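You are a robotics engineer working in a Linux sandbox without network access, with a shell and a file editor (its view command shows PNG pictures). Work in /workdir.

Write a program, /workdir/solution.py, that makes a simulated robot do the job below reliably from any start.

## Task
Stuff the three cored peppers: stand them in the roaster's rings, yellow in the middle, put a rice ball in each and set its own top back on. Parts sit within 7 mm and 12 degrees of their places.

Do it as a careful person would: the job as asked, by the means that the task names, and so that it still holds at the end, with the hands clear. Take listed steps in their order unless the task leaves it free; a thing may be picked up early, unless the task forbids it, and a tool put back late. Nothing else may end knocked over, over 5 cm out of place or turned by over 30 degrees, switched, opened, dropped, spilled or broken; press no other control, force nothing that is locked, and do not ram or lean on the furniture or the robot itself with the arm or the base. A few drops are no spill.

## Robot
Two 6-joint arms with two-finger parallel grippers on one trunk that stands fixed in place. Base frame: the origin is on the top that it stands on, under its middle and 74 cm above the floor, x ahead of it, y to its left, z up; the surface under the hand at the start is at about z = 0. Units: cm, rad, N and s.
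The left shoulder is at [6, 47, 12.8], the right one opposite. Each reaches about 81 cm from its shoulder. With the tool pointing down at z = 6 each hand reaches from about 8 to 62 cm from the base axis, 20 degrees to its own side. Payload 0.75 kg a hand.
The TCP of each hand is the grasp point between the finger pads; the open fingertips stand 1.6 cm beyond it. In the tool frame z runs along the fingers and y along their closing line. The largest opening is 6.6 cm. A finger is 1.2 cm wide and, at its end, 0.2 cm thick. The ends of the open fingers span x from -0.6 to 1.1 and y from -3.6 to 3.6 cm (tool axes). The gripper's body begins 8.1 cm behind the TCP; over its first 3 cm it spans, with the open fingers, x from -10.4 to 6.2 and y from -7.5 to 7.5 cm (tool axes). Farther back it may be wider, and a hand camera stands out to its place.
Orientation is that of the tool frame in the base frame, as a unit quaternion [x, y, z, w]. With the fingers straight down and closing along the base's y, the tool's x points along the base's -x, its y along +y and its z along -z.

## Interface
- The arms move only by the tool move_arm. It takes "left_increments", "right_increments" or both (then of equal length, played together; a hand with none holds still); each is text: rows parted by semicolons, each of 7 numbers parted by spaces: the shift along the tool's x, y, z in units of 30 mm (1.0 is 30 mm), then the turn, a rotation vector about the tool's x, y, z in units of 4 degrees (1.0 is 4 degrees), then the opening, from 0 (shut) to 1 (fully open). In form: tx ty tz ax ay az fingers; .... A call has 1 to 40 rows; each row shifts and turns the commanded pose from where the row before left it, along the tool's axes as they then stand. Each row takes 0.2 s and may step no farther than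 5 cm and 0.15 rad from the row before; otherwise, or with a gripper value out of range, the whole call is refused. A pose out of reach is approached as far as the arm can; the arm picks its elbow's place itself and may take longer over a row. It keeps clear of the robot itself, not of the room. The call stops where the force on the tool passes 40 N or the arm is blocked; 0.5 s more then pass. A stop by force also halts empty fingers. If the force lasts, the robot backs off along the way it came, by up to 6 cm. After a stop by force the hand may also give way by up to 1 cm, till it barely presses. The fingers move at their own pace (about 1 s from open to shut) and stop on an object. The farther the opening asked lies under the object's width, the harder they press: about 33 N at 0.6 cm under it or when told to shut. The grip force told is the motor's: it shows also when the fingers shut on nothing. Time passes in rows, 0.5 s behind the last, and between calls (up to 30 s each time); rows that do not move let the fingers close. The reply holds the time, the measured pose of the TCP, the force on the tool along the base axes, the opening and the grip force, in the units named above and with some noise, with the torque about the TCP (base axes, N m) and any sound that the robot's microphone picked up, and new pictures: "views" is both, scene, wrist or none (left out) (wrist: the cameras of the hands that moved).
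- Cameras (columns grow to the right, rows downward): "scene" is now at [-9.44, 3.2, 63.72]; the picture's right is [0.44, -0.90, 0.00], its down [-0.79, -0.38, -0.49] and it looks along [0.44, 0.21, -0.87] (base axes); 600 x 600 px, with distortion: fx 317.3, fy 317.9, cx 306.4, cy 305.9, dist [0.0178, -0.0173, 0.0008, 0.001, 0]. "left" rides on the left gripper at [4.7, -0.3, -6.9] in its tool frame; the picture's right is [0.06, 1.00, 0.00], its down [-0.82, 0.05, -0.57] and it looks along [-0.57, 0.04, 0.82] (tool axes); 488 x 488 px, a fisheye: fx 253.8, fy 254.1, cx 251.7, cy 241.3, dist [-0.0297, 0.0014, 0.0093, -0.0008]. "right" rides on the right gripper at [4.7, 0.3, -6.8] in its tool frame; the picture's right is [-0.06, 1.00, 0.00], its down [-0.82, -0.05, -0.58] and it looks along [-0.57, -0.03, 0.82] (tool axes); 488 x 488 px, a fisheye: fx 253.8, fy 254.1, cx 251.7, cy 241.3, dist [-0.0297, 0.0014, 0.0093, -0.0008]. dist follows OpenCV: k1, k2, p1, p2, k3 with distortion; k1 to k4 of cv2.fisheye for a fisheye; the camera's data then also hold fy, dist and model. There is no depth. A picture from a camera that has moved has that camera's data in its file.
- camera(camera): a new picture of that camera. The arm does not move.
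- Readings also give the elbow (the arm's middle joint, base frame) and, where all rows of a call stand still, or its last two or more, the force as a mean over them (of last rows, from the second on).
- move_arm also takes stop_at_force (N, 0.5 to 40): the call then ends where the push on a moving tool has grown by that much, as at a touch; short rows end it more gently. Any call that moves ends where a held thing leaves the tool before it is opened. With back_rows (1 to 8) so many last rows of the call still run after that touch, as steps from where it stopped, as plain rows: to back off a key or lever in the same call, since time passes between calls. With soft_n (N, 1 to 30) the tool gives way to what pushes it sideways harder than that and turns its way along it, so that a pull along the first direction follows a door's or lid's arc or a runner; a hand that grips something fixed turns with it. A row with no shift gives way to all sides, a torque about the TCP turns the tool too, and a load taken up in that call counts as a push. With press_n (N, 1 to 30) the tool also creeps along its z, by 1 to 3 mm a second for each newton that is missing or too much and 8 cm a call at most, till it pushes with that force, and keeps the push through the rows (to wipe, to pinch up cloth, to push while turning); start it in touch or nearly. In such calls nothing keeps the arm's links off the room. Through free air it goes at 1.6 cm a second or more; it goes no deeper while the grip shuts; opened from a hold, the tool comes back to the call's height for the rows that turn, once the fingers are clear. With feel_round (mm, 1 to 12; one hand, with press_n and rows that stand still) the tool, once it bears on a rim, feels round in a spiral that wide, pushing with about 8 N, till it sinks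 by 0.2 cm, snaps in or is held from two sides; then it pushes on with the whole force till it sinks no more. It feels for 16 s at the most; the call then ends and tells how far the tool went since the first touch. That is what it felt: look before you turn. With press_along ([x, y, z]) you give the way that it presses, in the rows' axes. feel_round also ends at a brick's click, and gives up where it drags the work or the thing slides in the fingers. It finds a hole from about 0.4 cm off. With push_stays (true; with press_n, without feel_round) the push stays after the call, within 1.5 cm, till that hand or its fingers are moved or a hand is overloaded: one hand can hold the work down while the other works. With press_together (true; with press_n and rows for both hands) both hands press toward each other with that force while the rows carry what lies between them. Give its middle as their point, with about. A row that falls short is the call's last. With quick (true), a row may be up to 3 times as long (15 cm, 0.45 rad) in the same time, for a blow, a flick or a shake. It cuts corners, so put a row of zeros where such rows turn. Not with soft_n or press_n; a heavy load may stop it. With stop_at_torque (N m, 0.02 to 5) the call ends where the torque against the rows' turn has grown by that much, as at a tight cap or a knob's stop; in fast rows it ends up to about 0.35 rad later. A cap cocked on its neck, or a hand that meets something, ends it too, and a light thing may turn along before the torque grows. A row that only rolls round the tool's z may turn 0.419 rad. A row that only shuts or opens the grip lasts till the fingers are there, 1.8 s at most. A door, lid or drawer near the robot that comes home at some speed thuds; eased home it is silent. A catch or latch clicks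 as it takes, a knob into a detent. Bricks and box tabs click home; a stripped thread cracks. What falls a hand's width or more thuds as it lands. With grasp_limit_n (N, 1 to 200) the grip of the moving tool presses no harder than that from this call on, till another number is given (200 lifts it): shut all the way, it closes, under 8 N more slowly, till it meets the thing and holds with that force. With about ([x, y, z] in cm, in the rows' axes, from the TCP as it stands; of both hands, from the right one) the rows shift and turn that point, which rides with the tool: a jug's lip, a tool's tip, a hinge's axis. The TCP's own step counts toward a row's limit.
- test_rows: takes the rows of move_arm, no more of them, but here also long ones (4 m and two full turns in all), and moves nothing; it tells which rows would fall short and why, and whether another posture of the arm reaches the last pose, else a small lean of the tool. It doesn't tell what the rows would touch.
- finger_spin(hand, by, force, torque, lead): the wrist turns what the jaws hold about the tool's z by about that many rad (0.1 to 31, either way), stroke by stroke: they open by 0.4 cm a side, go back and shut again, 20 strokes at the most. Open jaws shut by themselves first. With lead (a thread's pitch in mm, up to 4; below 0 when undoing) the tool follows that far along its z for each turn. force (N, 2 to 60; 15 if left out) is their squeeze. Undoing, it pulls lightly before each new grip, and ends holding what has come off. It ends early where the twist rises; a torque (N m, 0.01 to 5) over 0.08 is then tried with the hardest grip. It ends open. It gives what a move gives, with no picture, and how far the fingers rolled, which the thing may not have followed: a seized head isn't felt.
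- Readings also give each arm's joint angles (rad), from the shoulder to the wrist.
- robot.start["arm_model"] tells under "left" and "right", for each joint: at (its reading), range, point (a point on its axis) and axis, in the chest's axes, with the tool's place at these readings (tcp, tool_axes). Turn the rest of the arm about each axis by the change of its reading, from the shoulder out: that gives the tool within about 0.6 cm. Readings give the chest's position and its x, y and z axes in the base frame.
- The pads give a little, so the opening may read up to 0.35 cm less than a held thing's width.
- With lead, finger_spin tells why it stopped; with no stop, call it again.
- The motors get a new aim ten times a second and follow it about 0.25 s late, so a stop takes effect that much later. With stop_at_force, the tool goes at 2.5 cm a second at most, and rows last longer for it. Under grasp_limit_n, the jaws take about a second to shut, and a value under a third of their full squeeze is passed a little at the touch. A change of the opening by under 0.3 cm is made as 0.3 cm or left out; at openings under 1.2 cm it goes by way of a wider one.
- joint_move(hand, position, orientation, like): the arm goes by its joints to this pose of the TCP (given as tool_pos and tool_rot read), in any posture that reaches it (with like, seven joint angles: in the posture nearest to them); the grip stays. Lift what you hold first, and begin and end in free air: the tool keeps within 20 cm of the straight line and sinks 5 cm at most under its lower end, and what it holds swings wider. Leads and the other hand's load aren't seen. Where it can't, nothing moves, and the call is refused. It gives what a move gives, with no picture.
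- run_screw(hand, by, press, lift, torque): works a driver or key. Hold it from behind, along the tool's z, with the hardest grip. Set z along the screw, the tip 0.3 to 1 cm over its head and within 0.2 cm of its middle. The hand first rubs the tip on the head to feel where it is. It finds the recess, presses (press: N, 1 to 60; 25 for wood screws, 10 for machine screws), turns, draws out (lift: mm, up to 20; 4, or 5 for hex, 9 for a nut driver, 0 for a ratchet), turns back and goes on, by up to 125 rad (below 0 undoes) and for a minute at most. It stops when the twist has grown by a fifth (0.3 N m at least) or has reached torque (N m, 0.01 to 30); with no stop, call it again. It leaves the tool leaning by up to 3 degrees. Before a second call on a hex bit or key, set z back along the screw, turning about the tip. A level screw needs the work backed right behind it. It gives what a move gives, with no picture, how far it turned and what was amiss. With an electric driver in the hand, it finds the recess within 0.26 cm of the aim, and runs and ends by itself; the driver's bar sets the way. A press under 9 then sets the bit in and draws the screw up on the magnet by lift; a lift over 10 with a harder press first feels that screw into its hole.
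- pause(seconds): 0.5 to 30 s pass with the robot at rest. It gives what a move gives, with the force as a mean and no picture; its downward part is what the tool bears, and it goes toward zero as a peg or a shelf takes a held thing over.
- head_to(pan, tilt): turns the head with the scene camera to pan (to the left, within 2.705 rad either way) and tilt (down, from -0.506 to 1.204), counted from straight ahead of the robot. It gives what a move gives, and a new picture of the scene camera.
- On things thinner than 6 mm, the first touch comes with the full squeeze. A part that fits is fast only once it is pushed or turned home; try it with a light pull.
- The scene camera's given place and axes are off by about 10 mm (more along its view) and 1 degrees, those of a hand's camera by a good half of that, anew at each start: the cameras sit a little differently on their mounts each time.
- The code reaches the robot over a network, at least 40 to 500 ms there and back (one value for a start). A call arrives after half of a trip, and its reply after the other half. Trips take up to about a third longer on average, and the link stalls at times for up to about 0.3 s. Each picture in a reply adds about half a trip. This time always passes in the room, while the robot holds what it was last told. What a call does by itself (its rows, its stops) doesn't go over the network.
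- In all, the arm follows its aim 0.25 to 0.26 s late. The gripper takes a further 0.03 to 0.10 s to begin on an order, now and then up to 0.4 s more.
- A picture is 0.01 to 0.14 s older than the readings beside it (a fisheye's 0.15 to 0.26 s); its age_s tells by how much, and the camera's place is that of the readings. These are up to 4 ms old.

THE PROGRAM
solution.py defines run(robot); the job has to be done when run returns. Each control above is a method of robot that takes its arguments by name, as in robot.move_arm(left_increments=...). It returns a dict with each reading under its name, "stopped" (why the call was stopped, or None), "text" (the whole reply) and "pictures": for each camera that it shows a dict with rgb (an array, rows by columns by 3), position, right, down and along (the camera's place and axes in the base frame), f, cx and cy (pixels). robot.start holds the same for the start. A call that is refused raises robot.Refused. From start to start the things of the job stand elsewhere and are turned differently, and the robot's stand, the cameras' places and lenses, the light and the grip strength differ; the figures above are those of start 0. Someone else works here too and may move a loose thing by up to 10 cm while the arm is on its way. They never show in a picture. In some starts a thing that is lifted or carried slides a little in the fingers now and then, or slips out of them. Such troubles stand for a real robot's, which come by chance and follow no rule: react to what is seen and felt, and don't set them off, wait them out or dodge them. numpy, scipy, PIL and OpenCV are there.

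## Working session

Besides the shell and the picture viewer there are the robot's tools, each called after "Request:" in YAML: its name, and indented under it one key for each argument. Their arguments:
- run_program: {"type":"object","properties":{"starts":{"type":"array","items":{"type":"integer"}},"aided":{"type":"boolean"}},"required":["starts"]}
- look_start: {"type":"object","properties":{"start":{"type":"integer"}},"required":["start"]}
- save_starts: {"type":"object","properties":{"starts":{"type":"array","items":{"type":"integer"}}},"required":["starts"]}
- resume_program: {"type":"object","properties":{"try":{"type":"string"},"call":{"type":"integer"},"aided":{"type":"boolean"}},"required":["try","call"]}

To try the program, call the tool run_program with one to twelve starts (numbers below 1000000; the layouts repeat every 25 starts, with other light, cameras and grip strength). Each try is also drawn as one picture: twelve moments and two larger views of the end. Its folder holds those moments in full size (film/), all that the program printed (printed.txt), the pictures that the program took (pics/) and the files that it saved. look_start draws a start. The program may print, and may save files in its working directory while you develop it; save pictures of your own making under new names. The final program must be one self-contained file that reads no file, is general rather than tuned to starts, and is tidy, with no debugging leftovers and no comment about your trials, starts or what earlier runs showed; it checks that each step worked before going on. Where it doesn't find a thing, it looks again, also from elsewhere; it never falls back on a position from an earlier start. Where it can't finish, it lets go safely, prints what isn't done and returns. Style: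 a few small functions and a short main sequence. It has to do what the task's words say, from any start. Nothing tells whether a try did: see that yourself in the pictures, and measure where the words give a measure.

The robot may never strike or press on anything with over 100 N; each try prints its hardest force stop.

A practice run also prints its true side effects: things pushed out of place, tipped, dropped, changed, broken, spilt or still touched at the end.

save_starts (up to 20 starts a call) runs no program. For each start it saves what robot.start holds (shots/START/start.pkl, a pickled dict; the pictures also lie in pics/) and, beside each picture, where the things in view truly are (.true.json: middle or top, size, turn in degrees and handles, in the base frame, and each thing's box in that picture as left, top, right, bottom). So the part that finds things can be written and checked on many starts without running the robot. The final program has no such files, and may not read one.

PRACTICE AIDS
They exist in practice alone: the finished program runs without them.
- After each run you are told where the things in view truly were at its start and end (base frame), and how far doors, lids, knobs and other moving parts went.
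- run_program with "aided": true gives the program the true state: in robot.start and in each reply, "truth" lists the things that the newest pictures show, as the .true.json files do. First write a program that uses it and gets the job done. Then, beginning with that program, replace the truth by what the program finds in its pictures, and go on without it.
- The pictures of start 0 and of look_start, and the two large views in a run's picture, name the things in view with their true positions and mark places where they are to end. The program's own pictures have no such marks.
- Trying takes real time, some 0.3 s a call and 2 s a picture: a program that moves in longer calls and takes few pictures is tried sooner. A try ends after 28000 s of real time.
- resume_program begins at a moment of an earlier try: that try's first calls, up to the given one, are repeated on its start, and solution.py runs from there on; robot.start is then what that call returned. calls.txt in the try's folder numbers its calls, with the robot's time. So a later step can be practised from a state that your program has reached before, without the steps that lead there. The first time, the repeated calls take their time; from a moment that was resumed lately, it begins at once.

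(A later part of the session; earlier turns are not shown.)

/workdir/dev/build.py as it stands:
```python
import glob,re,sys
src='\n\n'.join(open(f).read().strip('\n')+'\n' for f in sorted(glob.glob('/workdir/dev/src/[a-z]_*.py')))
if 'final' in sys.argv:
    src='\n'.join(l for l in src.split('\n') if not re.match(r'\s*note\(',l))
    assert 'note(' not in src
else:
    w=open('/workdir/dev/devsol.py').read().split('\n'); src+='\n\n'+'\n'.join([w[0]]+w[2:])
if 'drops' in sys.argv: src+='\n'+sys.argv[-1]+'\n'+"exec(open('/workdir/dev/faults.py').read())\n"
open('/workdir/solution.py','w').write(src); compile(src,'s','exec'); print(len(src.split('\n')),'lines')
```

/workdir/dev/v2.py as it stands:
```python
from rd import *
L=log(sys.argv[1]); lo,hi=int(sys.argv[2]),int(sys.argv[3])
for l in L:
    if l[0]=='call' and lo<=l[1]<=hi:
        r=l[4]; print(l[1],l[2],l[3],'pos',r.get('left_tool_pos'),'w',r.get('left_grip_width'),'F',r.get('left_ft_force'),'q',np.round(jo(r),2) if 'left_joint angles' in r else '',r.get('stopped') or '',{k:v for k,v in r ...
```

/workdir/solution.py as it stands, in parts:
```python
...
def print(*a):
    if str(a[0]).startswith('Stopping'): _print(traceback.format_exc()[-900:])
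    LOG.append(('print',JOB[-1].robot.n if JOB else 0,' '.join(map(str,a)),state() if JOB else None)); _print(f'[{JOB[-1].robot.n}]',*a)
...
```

Request:
run_program:
  starts: [70,71,72,73,74,75,76,77,78,79]

```text
start 70: the program ran to its end; ended at 681 s after 294 calls; force stops 0; side effects: none; picture: runs/022_start70/film.png
truly, at the start (base frame, cm): pepper roaster middle [35.5, 17.0, 1.6], turned -89.0 degrees; cored red pepper middle [19.3, 18.5, 2.8], turned 175.0 degrees; rice ball middle [27.8, -5.3, 2.3], turned -114.0 degrees; red pepper top middle [48.3, 49.9, 3.0], turned -37.0 degrees; cored yellow pepper middle [24.4, 27.8, 2.8], turned -148.0 degrees; rice ball middle [34.6, -7.2, 2.3], turned -44.0 degrees; yellow pepper top middle [20.8, 46.8, 2.5], turned -178.0 degrees; cored green pepper middle [27.5, 55.6, 3.2], turned -116.0 degrees; rice ball middle [40.5, -11.0, 2.3], turned 26.0 degrees; green pepper top middle [46.6, 13.4, 2.0], turned 2.0 degrees; freezer caddy middle [35.8, -52.1, 1.1], turned -90.0 degrees; orange pepper wedge middle [37.3, -33.6, 2.3], turned 70.0 degrees; green pepper wedge middle [45.1, -33.2, 2.3], turned -120.0 degrees; green pepper wedge middle [29.8, -33.4, 2.3], turned -75.0 degrees; leaflet middle [63.2, -52.1, 13.3], turned -90.0 degrees; small white chopping board middle [37.3, -29.6, 0.5], turned -90.0 degrees
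truly, at the end (base frame, cm): pepper roaster middle [35.5, 17.0, 1.6], turned -89.0 degrees; cored red pepper middle [35.4, 25.2, 3.2], turned -178.0 degrees; red pepper top middle [35.4, 25.1, 7.9], turned 4.0 degrees; cored yellow pepper middle [35.7, 16.9, 3.2], turned -178.0 degrees; yellow pepper top middle [35.5, 16.8, 7.9], turned 93.0 degrees; cored green pepper middle [35.5, 8.7, 3.2], turned -179.0 degrees; green pepper top middle [35.1, 8.6, 7.9], turned 2.0 degrees; bamboo chopping board middle [36.6, 43.1, 0.5], turned -96.0 degrees; green pepper wedge middle [29.8, -33.4, 2.3], turned -75.0 degrees; orange pepper wedge middle [37.3, -33.6, 2.3], turned 70.0 degrees; freezer caddy middle [35.8, -52.1, 1.1], turned -90.0 degrees; leaflet middle [62.9, 18.6, 13.3], turned -91.0 degrees; green pepper wedge middle [45.1, -33.2, 2.3], turned -120.0 degrees; small white chopping board middle [37.3, -29.6, 0.5], turned -90.0 degrees; red pepper wedge middle [30.0, -25.8, 2.3], turned -110.0 degrees; green pepper wedge middle [37.4, -25.6, 2.3], turned 110.0 degrees
[294] Done.
t=681 calls=294 cpu=23 mem=204

start 71: the program ran to its end; ended at 768 s after 311 calls; force stops 0; side effects: none; picture: runs/022_start71/film.png
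truly, at the start (base frame, cm): pepper roaster middle [29.0, 15.5, 1.6], turned -98.0 degrees; cored red pepper middle [7.7, 25.6, 2.8], turned -88.0 degrees; rice ball middle [20.6, -13.7, 2.3], turned -72.0 degrees; red pepper top middle [19.0, 50.8, 2.7], turned -163.0 degrees; cored yellow pepper middle [33.8, 38.8, 3.8], turned -56.0 degrees; rice ball middle [27.0, -10.5, 2.3], turned -2.0 degrees; yellow pepper top middle [36.9, 48.1, 3.0], turned -73.0 degrees; cored green pepper middle [16.6, 22.6, 2.8], turned -122.0 degrees; rice ball middle [33.9, -9.3, 2.3], turned 68.0 degrees; green pepper top middle [41.5, 16.9, 2.0], turned -36.0 degrees; oblong plate middle [27.1, -11.0, 0.6], turned -72.0 degrees; bamboo chopping board middle [33.3, 41.5, 0.5], turned -91.0 degrees; green pepper wedge middle [32.4, -25.6, 2.3], turned 110.0 degrees; red pepper wedge middle [25.0, -25.8, 2.3], turned -110.0 degrees; yellow pepper wedge middle [39.9, -25.8, 2.3], turned -65.0 degrees; leaflet middle [58.5, 15.7, 13.3], turned -91.0 degrees
truly, at the end (base frame, cm): pepper roaster middle [29.0, 15.5, 1.6], turned -98.0 degrees; cored red pepper middle [30.0, 23.7, 3.2], turned -8.0 degrees; red pepper top middle [30.0, 23.7, 7.9], turned 79.0 degrees; cored yellow pepper middle [29.0, 15.6, 3.2], turned -99.0 degrees; yellow pepper top middle [29.0, 15.7, 7.9], turned -95.0 degrees; cored green pepper middle [27.7, 7.3, 3.2], turned -99.0 degrees; green pepper top middle [27.6, 7.3, 7.9], turned -9.0 degrees; bamboo chopping board middle [33.3, 41.5, 0.5], turned -91.0 degrees; orange pepper wedge middle [32.2, -33.6, 2.3], turned 70.0 degrees; green pepper wedge middle [24.7, -33.4, 2.3], turned -75.0 degrees; green pepper wedge middle [40.1, -33.2, 2.3],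 turned -120.0 degrees; leaflet middle [58.5, 15.7, 13.3], turned -91.0 degrees; freezer caddy middle [30.8, -52.1, 1.1], turned -90.0 degrees; small white chopping board middle [32.3, -29.6, 0.5], turned -90.0 degrees; green pepper wedge middle [32.4, -25.6, 2.3], turned 110.0 degrees; red pepper wedge middle [25.0, -25.8, 2.3], turned -110.0 degrees
[311] Done.
t=768 calls=311 cpu=24 mem=208

start 72: the program ran to its end; ended at 724 s after 299 calls; force stops 0; side effects: none; picture: runs/022_start72/film.png
truly, at the start (base frame, cm): pepper roaster middle [34.4, 15.9, 1.6], turned 90.0 degrees; cored red pepper middle [23.1, 38.1, 3.8], turned -74.0 degrees; rice ball middle [27.8, -9.0, 2.3], turned -85.0 degrees; red pepper top middle [43.0, 38.0, 3.0], turned -1.0 degrees; cored yellow pepper middle [10.5, 19.3, 2.8], turned 67.0 degrees; rice ball middle [34.7, -7.3, 2.3], turned -15.0 degrees; yellow pepper top middle [14.5, 32.7, 2.0], turned 16.0 degrees; cored green pepper middle [24.7, 56.1, 2.8], turned 44.0 degrees; rice ball middle [41.8, -7.7, 2.3], turned 55.0 degrees; green pepper top middle [53.4, 45.6, 2.0], turned -21.0 degrees; oblong plate middle [34.7, -7.8, 0.6], turned -85.0 degrees; green pepper wedge middle [32.4, -25.6, 2.3], turned 110.0 degrees; red pepper wedge middle [25.0, -25.8, 2.3], turned -110.0 degrees; yellow pepper wedge middle [39.9, -25.8, 2.3], turned -65.0 degrees; small white chopping board middle [32.3, -29.6, 0.5], turned -90.0 degrees; green pepper wedge middle [24.7, -33.4, 2.3], turned -75.0 degrees
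truly, at the end (base frame, cm): pepper roaster middle [34.4, 15.9, 1.6], turned 90.0 degrees; cored red pepper middle [34.7, 24.0, 3.2], turned -91.0 degrees; red pepper top middle [34.7, 23.9, 7.9], turned 1.0 degrees; cored yellow pepper middle [34.3, 15.9, 3.2], turned 88.0 degrees; yellow pepper top middle [34.5, 15.9, 7.9], turned -4.0 degrees; cored green pepper middle [34.5, 7.6, 3.2], turned 0.0 degrees; green pepper top middle [34.6, 7.6, 7.9], turned -92.0 degrees; bamboo chopping board middle [32.8, 42.1, 0.5], turned -90.0 degrees; orange pepper wedge middle [32.2, -33.6, 2.3], turned 70.0 degrees; green pepper wedge middle [24.7, -33.4, 2.3], turned -75.0 degrees; green pepper wedge middle [40.1, -33.2, 2.3], turned -120.0 degrees; freezer caddy middle [30.8, -52.1, 1.1], turned -90.0 degrees; leaflet middle [58.2, 13.9, 13.3], turned -90.0 degrees; small white chopping board middle [32.3, -29.6, 0.5], turned -90.0 degrees; green pepper wedge middle [32.4, -25.6, 2.3], turned 110.0 degrees; red pepper wedge middle [25.0, -25.8, 2.3], turned -110.0 degrees
[299] Done.
t=724 calls=299 cpu=23 mem=205

start 73: the program ran to its end; ended at 782 s after 307 calls; force stops 0; side effects: none; picture: runs/022_start73/film.png
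truly, at the start (base frame, cm): pepper roaster middle [16.2, 22.5, 1.6], turned -175.0 degrees; cored red pepper middle [6.7, 30.5, 2.8], turned -5.0 degrees; rice ball middle [20.5, -13.7, 2.3], turned -55.0 degrees; red pepper top middle [30.0, 38.7, 3.0], turned 53.0 degrees; cored yellow pepper middle [32.0, 47.8, 3.8], turned 134.0 degrees; rice ball middle [25.7, -8.8, 2.3], turned 15.0 degrees; yellow pepper top middle [57.8, 43.7, 2.0], turned -43.0 degrees; cored green pepper middle [43.3, 56.2, 2.8], turned -159.0 degrees; rice ball middle [31.9, -5.5, 2.3], turned 85.0 degrees; green pepper top middle [35.4, 25.2, 2.0], turned -104.0 degrees; leaflet middle [58.2, -52.1, 13.3], turned -90.0 degrees; freezer caddy middle [30.8, -52.1, 1.1], turned -90.0 degrees; green pepper wedge middle [40.1, -33.2, 2.3], turned -120.0 degrees; orange pepper wedge middle [32.3, -33.6, 2.3], turned 70.0 degrees; green pepper wedge middle [24.8, -33.4, 2.3], turned -75.0 degrees; small white chopping board middle [32.3, -29.6, 0.5], turned -90.0 degrees
truly, at the end (base frame, cm): pepper roaster middle [16.2, 22.5, 1.6], turned -175.0 degrees; cored red pepper middle [8.0, 22.1, 3.2], turned 5.0 degrees; red pepper top middle [8.0, 22.1, 7.9], turned 8.0 degrees; cored yellow pepper middle [16.1, 22.9, 3.2], turned 96.0 degrees; yellow pepper top middle [16.1, 22.7, 7.9], turned 3.0 degrees; cored green pepper middle [24.5, 23.5, 3.2], turned -174.0 degrees; green pepper top middle [24.5, 23.5, 7.9], turned -172.0 degrees; bamboo chopping board middle [32.8, 42.1, 0.5], turned -90.0 degrees; orange pepper wedge middle [32.3, -33.6, 2.3], turned 70.0 degrees; green pepper wedge middle [24.8, -33.4, 2.3], turned -75.0 degrees; green pepper wedge middle [40.1, -33.2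, 2.3], turned -120.0 degrees; freezer caddy middle [30.8, -52.1, 1.1], turned -90.0 degrees; small white chopping board middle [32.3, -29.6, 0.5], turned -90.0 degrees; green pepper wedge middle [32.4, -25.6, 2.3], turned 110.0 degrees; red pepper wedge middle [25.0, -25.8, 2.3], turned -110.0 degrees; yellow pepper wedge middle [39.9, -25.8, 2.3], turned -65.0 degrees
[307] Done.
t=782 calls=307 cpu=24 mem=207

start 74: the program ran to its end; ended at 882 s after 348 calls; force stops 0; side effects: none; picture: runs/022_start74/film.png
truly, at the start (base frame, cm): pepper roaster middle [31.5, 15.8, 1.6], turned -89.0 degrees; cored red pepper middle [14.4, 27.2, 2.8], turned -179.0 degrees; rice ball middle [19.3, -7.7, 2.3], turned -112.0 degrees; red pepper top middle [25.0, 52.9, 3.0], turned 158.0 degrees; cored yellow pepper middle [1.7, 28.9, 2.8], turned 43.0 degrees; rice ball middle [26.2, -9.4, 2.3], turned -42.0 degrees; yellow pepper top middle [36.8, 50.7, 3.0], turned 0.0 degrees; cored green pepper middle [43.0, 22.8, 2.8], turned 113.0 degrees; rice ball middle [32.3, -12.9, 2.3], turned 28.0 degrees; green pepper top middle [38.4, 39.2, 3.0], turned -159.0 degrees; oblong plate middle [26.0, -9.8, 0.6], turned -112.0 degrees; green pepper wedge middle [32.4, -25.6, 2.3], turned 110.0 degrees; red pepper wedge middle [25.0, -25.8, 2.3], turned -110.0 degrees; leaflet middle [58.2, 13.9, 13.3], turned -90.0 degrees; bamboo chopping board middle [36.8, 46.1, 0.5], turned -90.0 degrees; yellow pepper wedge middle [39.9, -25.8, 2.3], turned -65.0 degrees
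truly, at the end (base frame, cm): pepper roaster middle [31.5, 15.8, 1.6], turned -89.0 degrees; cored red pepper middle [31.0, 24.1, 3.2], turned 180.0 degrees; red pepper top middle [31.1, 24.0, 7.9], turned 176.0 degrees; cored yellow pepper middle [31.4, 16.0, 3.2], turned 89.0 degrees; yellow pepper top middle [31.4, 16.0, 7.9], turned -2.0 degrees; cored green pepper middle [31.5, 7.7, 3.2], turned 90.0 degrees; green pepper top middle [31.4, 7.8, 7.9], turned 89.0 degrees; orange pepper wedge middle [32.2, -33.6, 2.3], turned 70.0 degrees; bamboo chopping board middle [36.8, 46.1, 0.5], turned -90.0 degrees; green pepper wedge middle [24.7, -33.4, 2.3], turned -75.0 degrees; green pepper wedge middle [40.1, -33.2, 2.3], turned -120.0 degrees; freezer caddy middle [30.8, -52.1, 1.1], turned -90.0 degrees; leaflet middle [58.2, 13.9, 13.3], turned -90.0 degrees; small white chopping board middle [32.3, -29.6, 0.5], turned -90.0 degrees; green pepper wedge middle [32.4, -25.6, 2.3], turned 110.0 degrees; red pepper wedge middle [25.0, -25.8, 2.3], turned -110.0 degrees
[71] Looking again: the arm stopped: stopped in row 11 (left hand): the held thing left the tool; the commanded pose is now the measured one
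[286] Looking again: the green top is not where it was
[348] Done.
t=882 calls=348 cpu=31 mem=205

start 75: the program ran to its end; ended at 700 s after 304 calls; force stops 0; side effects: none; picture: runs/022_start75/film.png
truly, at the start (base frame, cm): pepper roaster middle [23.6, 11.0, 1.6], turned 180.0 degrees; cored red pepper middle [31.7, 44.0, 3.8], turned -102.0 degrees; rice ball middle [27.9, -5.5, 2.3], turned -81.0 degrees; red pepper top middle [22.6, 25.5, 2.0], turned 61.0 degrees; cored yellow pepper middle [32.5, 27.9, 2.8], turned 25.0 degrees; rice ball middle [34.6, -3.3, 2.3], turned -11.0 degrees; yellow pepper top middle [22.6, 50.4, 3.0], turned -120.0 degrees; cored green pepper middle [42.5, 23.7, 2.8], turned 172.0 degrees; rice ball middle [41.7, -3.2, 2.3], turned 59.0 degrees; green pepper top middle [17.8, 38.2, 2.6], turned 43.0 degrees; oblong plate middle [34.7, -3.8, 0.6], turned -81.0 degrees; bamboo chopping board middle [32.8, 42.1, 0.5], turned -90.0 degrees; green pepper wedge middle [32.4, -25.6, 2.3], turned 110.0 degrees; red pepper wedge middle [25.0, -25.8, 2.3], turned -110.0 degrees; yellow pepper wedge middle [39.9, -25.8, 2.3], turned -65.0 degrees; leaflet middle [58.2, 13.9, 13.3], turned -90.0 degrees
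truly, at the end (base frame, cm): pepper roaster middle [23.6, 11.0, 1.6], turned 180.0 degrees; cored red pepper middle [15.3, 11.1, 3.2], turned 178.0 degrees; red pepper top middle [15.3, 11.0, 7.9], turned -2.0 degrees; cored yellow pepper middle [23.8, 11.1, 3.2], turned 0.0 degrees; yellow pepper top middle [23.8, 10.9, 7.9], turned -177.0 degrees; cored green pepper middle [31.9, 11.1, 3.2], turned -179.0 degrees; green pepper top middle [31.7, 11.1, 7.9], turned 91.0 degrees; bamboo chopping board middle [32.8, 42.1, 0.5], turned -90.0 degrees; orange pepper wedge middle [32.2, -33.6, 2.3], turned 70.0 degrees; green pepper wedge middle [24.7, -33.4, 2.3], turned -75.0 degrees; green pepper wedge middle [40.1, -33.2, 2.3], turned -120.0 degrees; freezer caddy middle [30.8, -52.1, 1.1], turned -90.0 degrees; leaflet middle [58.2, 13.9, 13.3], turned -90.0 degrees; small white chopping board middle [32.3, -29.6, 0.5], turned -90.0 degrees; green pepper wedge middle [32.4, -25.6, 2.3], turned 110.0 degrees; red pepper wedge middle [25.0, -25.8, 2.3], turned -110.0 degrees
[304] Done.
t=700 calls=304 cpu=24 mem=204

start 76: the program ran to its end; ended at 867 s after 293 calls; force stops 0; side effects: none; picture: runs/022_start76/film.png
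truly, at the start (base frame, cm): pepper roaster middle [27.5, 16.9, 1.6], turned 158.0 degrees; cored red pepper middle [20.0, 45.7, 3.8], turned 119.0 degrees; rice ball middle [18.7, -12.0, 2.3], turned -82.0 degrees; red pepper top middle [53.5, 43.6, 2.0], turned -149.0 degrees; cored yellow pepper middle [13.7, 33.0, 2.7], turned 89.0 degrees; rice ball middle [25.5, -10.0, 2.3], turned -12.0 degrees; yellow pepper top middle [39.1, 35.5, 3.0], turned 16.0 degrees; cored green pepper middle [27.4, 56.2, 2.8], turned 112.0 degrees; rice ball middle [32.5, -10.0, 2.3], turned 58.0 degrees; green pepper top middle [37.1, 52.8, 2.6], turned 62.0 degrees; leaflet middle [58.2, -52.1, 13.3], turned -90.0 degrees; freezer caddy middle [30.8, -52.1, 1.1], turned -90.0 degrees; green pepper wedge middle [40.1, -33.2, 2.3], turned -120.0 degrees; orange pepper wedge middle [32.3, -33.6, 2.3], turned 70.0 degrees; green pepper wedge middle [24.8, -33.4, 2.3], turned -75.0 degrees; small white chopping board middle [32.3, -29.6, 0.5], turned -90.0 degrees
truly, at the end (base frame, cm): pepper roaster middle [27.5, 16.9, 1.6], turned 158.0 degrees; cored red pepper middle [19.6, 20.2, 3.2], turned 66.0 degrees; red pepper top middle [19.5, 20.2, 7.9], turned 156.0 degrees; cored yellow pepper middle [27.3, 16.8, 3.2], turned -110.0 degrees; yellow pepper top middle [27.3, 16.8, 7.9], turned -25.0 degrees; cored green pepper middle [35.1, 13.7, 3.2], turned 70.0 degrees; green pepper top middle [35.1, 13.9, 7.9], turned -20.0 degrees; bamboo chopping board middle [32.8, 42.1, 0.5], turned -90.0 degrees; orange pepper wedge middle [32.3, -33.6, 2.3], turned 70.0 degrees; green pepper wedge middle [24.8, -33.4, 2.3], turned -75.0 degrees; green pepper wedge middle [40.1,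 -33.2, 2.3], turned -120.0 degrees; freezer caddy middle [30.8, -52.1, 1.1], turned -90.0 degrees; small white chopping board middle [32.3, -29.6, 0.5], turned -90.0 degrees; green pepper wedge middle [32.4, -25.6, 2.3], turned 110.0 degrees; red pepper wedge middle [25.0, -25.8, 2.3], turned -110.0 degrees; yellow pepper wedge middle [39.9, -25.8, 2.3], turned -65.0 degrees
[293] Done.
t=866 calls=293 cpu=29 mem=207

start 77: the program ran to its end; ended at 768 s after 292 calls; force stops 0; side effects: none; picture: runs/022_start77/film.png
truly, at the start (base frame, cm): pepper roaster middle [27.4, 17.5, 1.6], turned 178.0 degrees; cored red pepper middle [42.8, 35.7, 3.8], turned 85.0 degrees; rice ball middle [18.3, 1.0, 2.3], turned -120.0 degrees; red pepper top middle [52.4, 52.3, 2.0], turned 178.0 degrees; cored yellow pepper middle [20.9, 34.7, 3.8], turned -126.0 degrees; rice ball middle [24.9, -1.7, 2.3], turned -50.0 degrees; yellow pepper top middle [3.1, 32.4, 2.0], turned 118.0 degrees; cored green pepper middle [31.0, 55.6, 2.8], turned 33.0 degrees; rice ball middle [30.4, -6.1, 2.3], turned 20.0 degrees; green pepper top middle [60.4, 43.3, 2.0], turned 87.0 degrees; oblong plate middle [24.6, -2.1, 0.6], turned -120.0 degrees; bamboo chopping board middle [32.8, 42.1, 0.5], turned -90.0 degrees; green pepper wedge middle [32.4, -25.6, 2.3], turned 110.0 degrees; red pepper wedge middle [25.0, -25.8, 2.3], turned -110.0 degrees; leaflet middle [58.2, 13.9, 13.3], turned -90.0 degrees; yellow pepper wedge middle [39.9, -25.8, 2.3], turned -65.0 degrees
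truly, at the end (base frame, cm): pepper roaster middle [27.4, 17.5, 1.6], turned 178.0 degrees; cored red pepper middle [35.5, 17.2, 3.2], turned 89.0 degrees; red pepper top middle [35.5, 17.1, 7.9], turned 178.0 degrees; cored yellow pepper middle [27.4, 17.5, 3.2], turned 179.0 degrees; yellow pepper top middle [27.4, 17.5, 7.9], turned -179.0 degrees; cored green pepper middle [19.2, 17.9, 3.2], turned -2.0 degrees; green pepper top middle [19.3, 18.0, 7.9], turned 0.0 degrees; bamboo chopping board middle [32.8, 42.1, 0.5], turned -90.0 degrees; orange pepper wedge middle [32.2, -33.6, 2.3], turned 70.0 degrees; green pepper wedge middle [24.7, -33.4, 2.3], turned -75.0 degrees; green pepper wedge middle [40.1, -33.2, 2.3], turned -120.0 degrees; freezer caddy middle [30.8, -52.1, 1.1], turned -90.0 degrees; leaflet middle [58.2, 13.9, 13.3], turned -90.0 degrees; small white chopping board middle [32.3, -29.6, 0.5], turned -90.0 degrees; green pepper wedge middle [32.4, -25.6, 2.3], turned 110.0 degrees; red pepper wedge middle [25.0, -25.8, 2.3], turned -110.0 degrees
[292] Done.
t=767 calls=292 cpu=25 mem=206

start 78: the program ran to its end; ended at 760 s after 315 calls; force stops 0; side effects: none; picture: runs/022_start78/film.png
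truly, at the start (base frame, cm): pepper roaster middle [22.2, 15.5, 1.6], turned -168.0 degrees; cored red pepper middle [43.4, 27.7, 2.8], turned 131.0 degrees; rice ball middle [25.5, -1.5, 2.3], turned -96.0 degrees; red pepper top middle [53.5, 47.0, 2.5], turned -118.0 degrees; cored yellow pepper middle [21.7, 32.6, 2.8], turned -105.0 degrees; rice ball middle [32.6, -1.2, 2.3], turned -26.0 degrees; yellow pepper top middle [22.7, 46.6, 2.6], turned -5.0 degrees; cored green pepper middle [15.6, 58.3, 2.8], turned -155.0 degrees; rice ball middle [39.5, -2.9, 2.3], turned 44.0 degrees; green pepper top middle [29.7, 36.9, 2.7], turned 92.0 degrees; freezer caddy middle [35.8, -47.1, 1.1], turned -90.0 degrees; bamboo chopping board middle [37.8, 47.1, 0.5], turned -90.0 degrees; leaflet middle [63.2, -47.1, 13.3], turned -90.0 degrees; orange pepper wedge middle [37.3, -28.6, 2.3], turned 70.0 degrees; mixed pepper tub middle [43.3, -65.6, 2.7], turned -90.0 degrees; green pepper wedge middle [45.1, -28.2, 2.3], turned -120.0 degrees
truly, at the end (base frame, cm): pepper roaster middle [22.2, 15.5, 1.6], turned -168.0 degrees; cored red pepper middle [30.1, 17.2, 3.2], turned 101.0 degrees; red pepper top middle [30.0, 17.3, 7.9], turned -170.0 degrees; cored yellow pepper middle [22.2, 15.5, 3.2], turned -168.0 degrees; yellow pepper top middle [22.2, 15.6, 7.9], turned 13.0 degrees; cored green pepper middle [14.3, 13.8, 3.2], turned 104.0 degrees; green pepper top middle [14.2, 13.7, 7.9], turned 7.0 degrees; freezer caddy middle [35.8, -47.1, 1.1], turned -90.0 degrees; bamboo chopping board middle [37.8, 47.1, 0.5], turned -90.0 degrees; green pepper wedge middle [29.8, -28.4, 2.3], turned -75.0 degrees; orange pepper wedge middle [37.3, -28.6, 2.3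], turned 70.0 degrees; leaflet middle [62.9, 17.8, 13.3], turned -90.0 degrees; green pepper wedge middle [45.1, -28.2, 2.3], turned -120.0 degrees; small white chopping board middle [37.3, -24.6, 0.5], turned -90.0 degrees; red pepper wedge middle [30.0, -20.8, 2.3], turned -110.0 degrees; green pepper wedge middle [37.4, -20.6, 2.3], turned 110.0 degrees
[315] Done.
t=760 calls=315 cpu=26 mem=206

start 79: the program ran to its end; ended at 800 s after 322 calls; force stops 0; side effects: none; picture: runs/022_start79/film.png
truly, at the start (base frame, cm): pepper roaster middle [32.8, 17.5, 1.6], turned -90.0 degrees; cored red pepper middle [44.5, 55.3, 2.8], turned 1.0 degrees; rice ball middle [27.2, -4.3, 2.3], turned -89.0 degrees; red pepper top middle [12.9, 15.4, 2.0], turned 147.0 degrees; cored yellow pepper middle [21.0, 49.1, 3.8], turned 96.0 degrees; rice ball middle [34.2, -3.2, 2.3], turned -19.0 degrees; yellow pepper top middle [6.1, 32.7, 2.0], turned 173.0 degrees; cored green pepper middle [36.6, 44.4, 3.8], turned -71.0 degrees; rice ball middle [41.2, -4.1, 2.3], turned 51.0 degrees; green pepper top middle [52.8, 41.8, 2.0], turned -67.0 degrees; leaflet middle [58.2, -52.1, 13.3], turned -90.0 degrees; freezer caddy middle [30.8, -52.1, 1.1], turned -90.0 degrees; green pepper wedge middle [40.1, -33.2, 2.3], turned -120.0 degrees; orange pepper wedge middle [32.3, -33.6, 2.3], turned 70.0 degrees; bamboo chopping board middle [32.8, 42.1, 0.5], turned -90.0 degrees; green pepper wedge middle [24.8, -33.4, 2.3], turned -75.0 degrees
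truly, at the end (base frame, cm): pepper roaster middle [32.8, 17.5, 1.6], turned -90.0 degrees; cored red pepper middle [32.8, 25.9, 3.2], turned 1.0 degrees; red pepper top middle [32.7, 25.8, 7.9], turned -179.0 degrees; cored yellow pepper middle [32.7, 17.5, 3.2], turned 89.0 degrees; yellow pepper top middle [32.8, 17.6, 7.9], turned 180.0 degrees; cored green pepper middle [33.0, 9.2, 3.2], turned -90.0 degrees; green pepper top middle [33.1, 9.1, 7.9], turned -91.0 degrees; bamboo chopping board middle [32.8, 42.1, 0.5], turned -90.0 degrees; orange pepper wedge middle [32.3, -33.6, 2.3], turned 70.0 degrees; green pepper wedge middle [24.8, -33.4, 2.3], turned -75.0 degrees; green pepper wedge middle [40.1, -33.2, 2.3], turned -120.0 degrees; freezer caddy middle [30.8, -52.1, 1.1], turned -90.0 degrees; small white chopping board middle [32.3, -29.6, 0.5], turned -90.0 degrees; green pepper wedge middle [32.4, -25.6, 2.3], turned 110.0 degrees; red pepper wedge middle [25.0, -25.8, 2.3], turned -110.0 degrees; yellow pepper wedge middle [39.9, -25.8, 2.3], turned -65.0 degrees
[100] Looking again: the arm stopped: stopped in row 9 (left hand): the held thing left the tool; the commanded pose is now the measured one
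[322] Done.
t=800 calls=322 cpu=30 mem=207
```

```bash
cd /workdir/dev; python v2.py 022_start74 62 76 | cut -c1-200; echo; python v2.py 022_start79 88 104 | cut -c1-200; python rd.py 022_start74 55 100 | sed 's/ h[0-9]*([^)]*)//g; s/ in\[[^]]*\]//g' | cut -c1-200
```

```text
62 move_arm {} pos [14.51, 26.25, 9.81] w 6.59 F [1.8, -3.1, 0.1] q [ 1.22 -0.22  2.27 -0.04  1.27 -0.3 ]  
63 move_arm {'views': 'wrist'} pos [14.51, 26.28, 9.79] w 6.59 F [1.3, -2.4, -0.1] q [ 1.22 -0.22  2.27 -0.04  1.27 -0.3 ]  
64 move_arm {} pos [14.55, 26.57, 8.45] w 6.59 F [0.8, -0.6, 2.6] q [ 1.22 -0.19  2.3  -0.05  1.23 -0.29]  
65 move_arm {} pos [14.65, 27.29, 4.97] w 6.59 F [0.8, 0.2, 3.4] q [ 1.21 -0.13  2.38 -0.06  1.09 -0.28]  
66 move_arm {} pos [14.51, 27.26, 4.95] w 6.59 F [0.8, -0.8, 1.3] q [ 1.22 -0.13  2.38 -0.06  1.09 -0.27]  
67 move_arm {'views': 'wrist'} pos [14.5, 27.27, 4.93] w 6.59 F [1.0, -0.9, 2.9] q [ 1.22 -0.13  2.38 -0.06  1.09 -0.27]  
68 move_arm {} pos [14.53, 27.2, 4.91] w 6.59 F [0.5, -1.4, 1.0] q [ 1.22 -0.13  2.38 -0.06  1.08 -0.27]  
69 move_arm {} pos [14.51, 27.17, 5.02] w 6.59 F [1.3, -4.5, -1.1] q [ 1.22 -0.14  2.38 -0.06  1.08 -0.27]  
70 move_arm {'grasp_limit_n': 6} pos [14.51, 27.17, 5.03] w 5.23 F [1.0, -1.7, -0.3] q [ 1.22 -0.14  2.38 -0.06  1.08 -0.27]  
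71 move_arm {} pos [14.34, 27.15, 9.44] w 4.29 F [-0.2, -0.1, -2.8] q [ 1.22 -0.23  2.3  -0.06  1.26 -0.28] stopped in row 11 (left hand): the held thing left the tool; the commanded pose is now the m
72 move_arm {} pos [14.35, 27.16, 9.45] w 1.6 F [-0.7, -0.1, -1.0] q [ 1.22 -0.23  2.3  -0.06  1.26 -0.28]  
73 move_arm {} pos [14.34, 27.18, 9.46] w 2.38 F [-0.8, 1.0, 1.2] q [ 1.22 -0.23  2.3  -0.06  1.26 -0.28]  
74 move_arm {} pos [14.31, 26.48, 13.64] w 2.38 F [0.0, -0.4, -3.0] q [ 1.23 -0.27  2.18 -0.05  1.42 -0.28]  
75 move_arm {} pos [14.28, 26.45, 13.75] w 6.59 F [0.1, 0.1, -2.7] q [ 1.23 -0.27  2.18 -0.05  1.43 -0.28]  
76 move_arm {} pos [19.34, 29.78, 19.75] w 6.59 F [3.6, -2.6, 1.6] q [ 0.66 -0.37  2.08  0.28  1.6  -0.43]  

88 move_arm {} pos [37.19, 27.79, 11.95] w 6.6 F [-3.2, 0.5, 0.2] q [ 0.29  0.38  1.58  0.51  1.7  -2.4 ]  
89 test_rows {} pos None w None F None q   {'every row is in reach': ''}
90 move_arm {} pos [39.07, 41.6, 12.74] w 6.6 F [4.4, 0.1, -0.2] q [ 0.12  0.01  1.91  0.08  1.28 -0.18]  
91 move_arm {} pos [36.93, 44.06, 10.68] w 6.6 F [3.8, -0.5, -0.2] q [ 0.06 -0.05  2.05  0.05  1.18  0.42]  
92 move_arm {'views': 'wrist'} pos [36.92, 44.07, 10.68] w 6.6 F [4.6, 0.5, -0.2] q [ 0.06 -0.05  2.05  0.05  1.18  0.42]  
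93 move_arm {} pos [36.89, 44.2, 9.73] w 6.6 F [0.0, -0.3, 1.6] q [ 0.06 -0.02  2.05  0.05  1.17  0.4 ]  
94 move_arm {} pos [37.12, 44.31, 6.14] w 6.6 F [0.3, 1.2, 2.9] q [0.06 0.04 2.11 0.05 1.04 0.4 ]  
95 move_arm {} pos [36.92, 44.09, 6.03] w 6.6 F [0.4, -1.2, -0.2] q [0.06 0.04 2.11 0.06 1.05 0.4 ]  
96 move_arm {} pos [36.84, 44.24, 6.13] w 6.6 F [4.3, -0.3, -0.9] q [0.06 0.04 2.12 0.05 1.05 0.41]  
97 move_arm {} pos [36.94, 44.19, 6.18] w 6.6 F [2.6, -0.5, -1.3] q [0.06 0.04 2.12 0.05 1.04 0.41]  
98 move_arm {'views': 'wrist'} pos [36.93, 44.19, 6.18] w 6.6 F [3.1, -0.1, -1.1] q [0.06 0.04 2.12 0.05 1.04 0.41]  
99 move_arm {'grasp_limit_n': 6} pos [37.02, 44.18, 6.24] w 5.24 F [2.7, -1.2, 0.5] q [0.06 0.03 2.12 0.05 1.04 0.41]  
100 move_arm {} pos [36.85, 44.19, 10.69] w 4.22 F [-0.6, -0.7, -1.7] q [ 0.06 -0.04  2.04  0.04  1.2   0.41] stopped in row 9 (left hand): the held thing left the tool; the commanded pose is now the 
101 move_arm {} pos [36.89, 44.19, 10.73] w 1.22 F [1.9, 0.7, 0.5] q [ 0.06 -0.04  2.04  0.04  1.2   0.41]  
102 move_arm {} pos [36.88, 44.17, 10.73] w 2.04 F [-0.5, -0.8, 0.1] q [ 0.06 -0.04  2.04  0.04  1.2   0.4 ]  
103 move_arm {} pos [36.89, 44.18, 15.0] w 2.04 F [0.8, 0.8, -2.3] q [ 0.06 -0.09  1.94  0.04  1.35  0.4 ]  
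104 move_arm {} pos [36.91, 44.17, 15.07] w 6.58 F [0.2, -0.1, -2.4] q [ 0.06 -0.09  1.93  0.04  1.35  0.4 ]  
 t58p(1.4/2 0.84)
[60] t=173 red pepper cost 1.4#1 tilt 10: t63p(0.7/1 0.77) t67p(0.8/1 0.68)
[71] STOP stopped in row 11 (left hand): the held thing left the tool; the commanded pose is now the measured one
[71] Looking again: the arm stopped: stopped in row 11 (left hand): the held thing left the tool; the commanded pose is now the measured one c87r(0.2/0 0.69) c87t(0.2/0 0.90) c87b(0.1/0 0.63) c87p(0.1
[89] t=244 green pepper cost 1.1#1 tilt 0: t91p(1.0/1 0.84) t94p(0.9/0 0.83) t99r(0.9/1 0.50)
```

View /workdir/runs/022_start74/film.png

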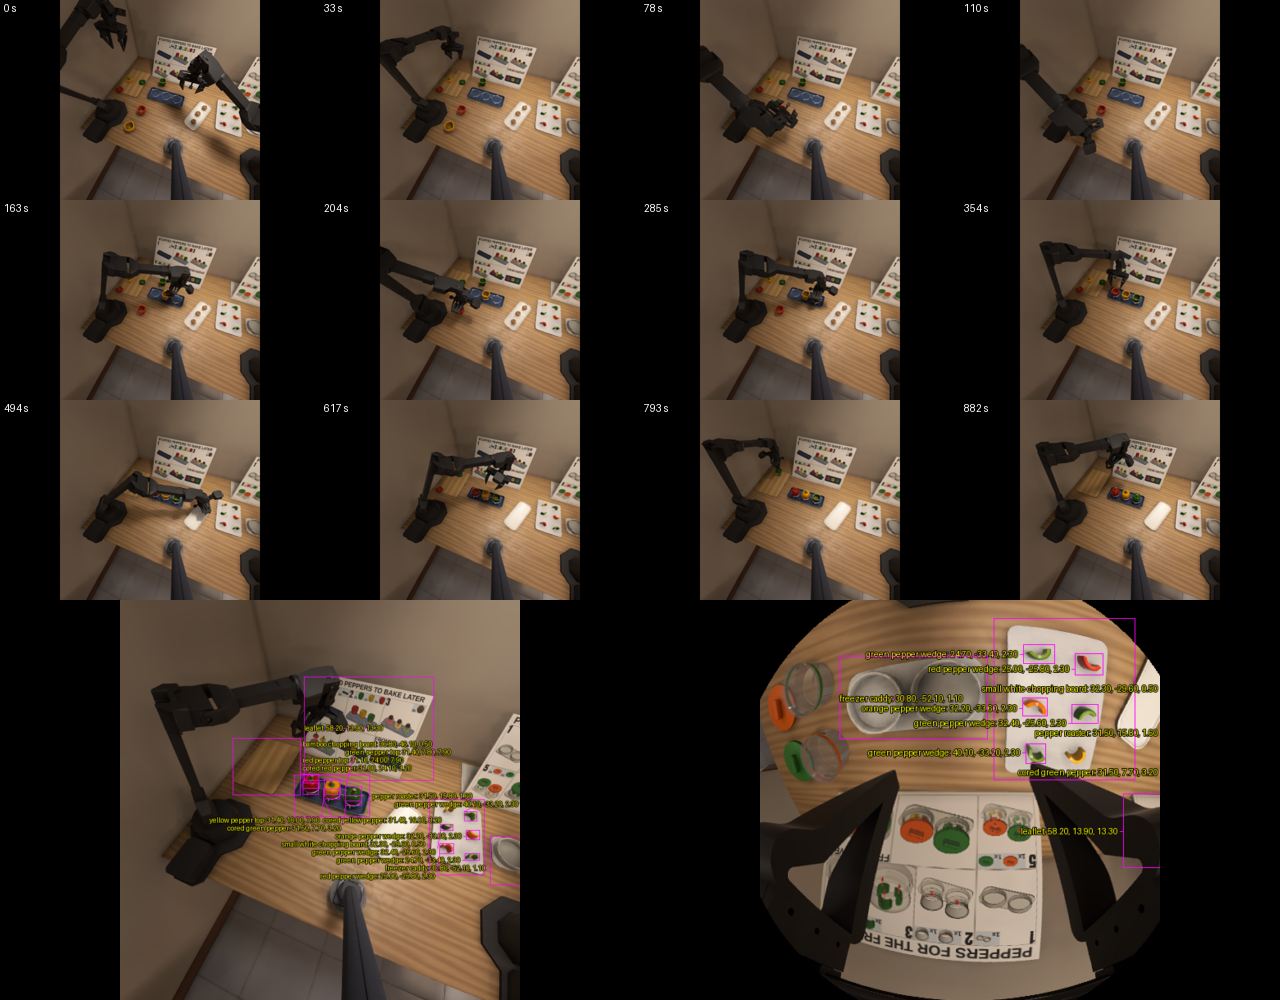

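```bash
cd /workdir/runs; for d in 02[0-2]_start*; do grep -h "Looking again\|Stopping\|While leaving" $d/printed.txt | cut -c1-110 | sed "s/^/$d /" | uniq -f2 | head -4; done; cd ../dev; python build.py final; python - <<'EOF'
s=open('/workdir/solution.py').read()
import re
print([l for l in s.split('\n') if '#' in l])
print('open(' in s, re.findall(r'\n{4,}',s), max(map(len,s.split('\n'))))
EOF
```

```text
020_start52 [68] Looking again: the arm stopped: stopped in row 9 (left hand): the held thing left the tool; the commanded
020_start52 [117] Looking again: the red pepper is not where it was
020_start53 [99] Looking again: the arm stopped: stopped in row 15 (left hand): the held thing left the tool; the commande
020_start53 [171] Looking again: the arm stopped: stopped in row 9 (left hand): the held thing left the tool; the commande
020_start54 [118] Looking again: the green pepper is not where it was
020_start55 [267] Looking again: the green top is not where it was
020_start55 [316] Looking again: the arm does not follow
020_start56 [57] Looking again: the arm does not follow
020_start58 [31] Looking again: the yellow pepper is not where it was
021_start62 [44] Looking again: the yellow pepper is not where it was
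021_start63 [39] Looking again: the yellow pepper is not where it was
021_start63 [135] Looking again: the roaster is not where it was
021_start65 [32] Looking again: the yellow pepper is not where it was
021_start65 [59] Looking again: the arm stopped: stopped in row 19 (left hand): the held thing left the tool; the commande
021_start66 [44] Looking again: the arm stopped: stopped in row 13 (left hand): the force on the tool passed its limit at 
022_start74 [71] Looking again: the arm stopped: stopped in row 11 (left hand): the held thing left the tool; the commande
022_start74 [286] Looking again: the green top is not where it was
022_start79 [100] Looking again: the arm stopped: stopped in row 9 (left hand): the held thing left the tool; the commande
1769 lines
['# ---------------------------------------------------------------- poses', '# ---------------------------------------------------------------- convex solids', "# ---------------------------------------------------------------- the left arm's geometry", '# The robot itself refuses to bring the hand, as it reads it, into these.', '# ---------------------------------------------------------------- the things', '# ---------------------------------------------------------------- pictures', '# ---------------------------------------------------------------- fitting outlines', "        if cue == 'yellow':  # its skin pales toward the outline", '    # Grains are patchy and green skin mirrors the table: take the best edge just beyond where they show.', '# How far a thing may be from a first guess (shift and turn).', '# ---------------------------------------------------------------- searching the table', '# ---------------------------------------------------------------- keeping clear', '# ----------------------------------------------------------------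 choosing grasps', '# A way to hold a thing: the opening on the way to it, the force, the widths that show that it is held,', '# the axis that the pads close on, the heights along it, and how far the hand may pitch, lean and stay back.', '# ---------------------------------------------------------------- moving the arm', '# ---------------------------------------------------------------- knowing the table', "# Tool poses (x, y, z, then yaw, pitch and lean in degrees) that show the arm's work area from many sides.", '# How far a thing may be from where it is expected (shift and turn), at rest and between the fingers.', '# ---------------------------------------------------------------- doing the job']
False [] 120
```

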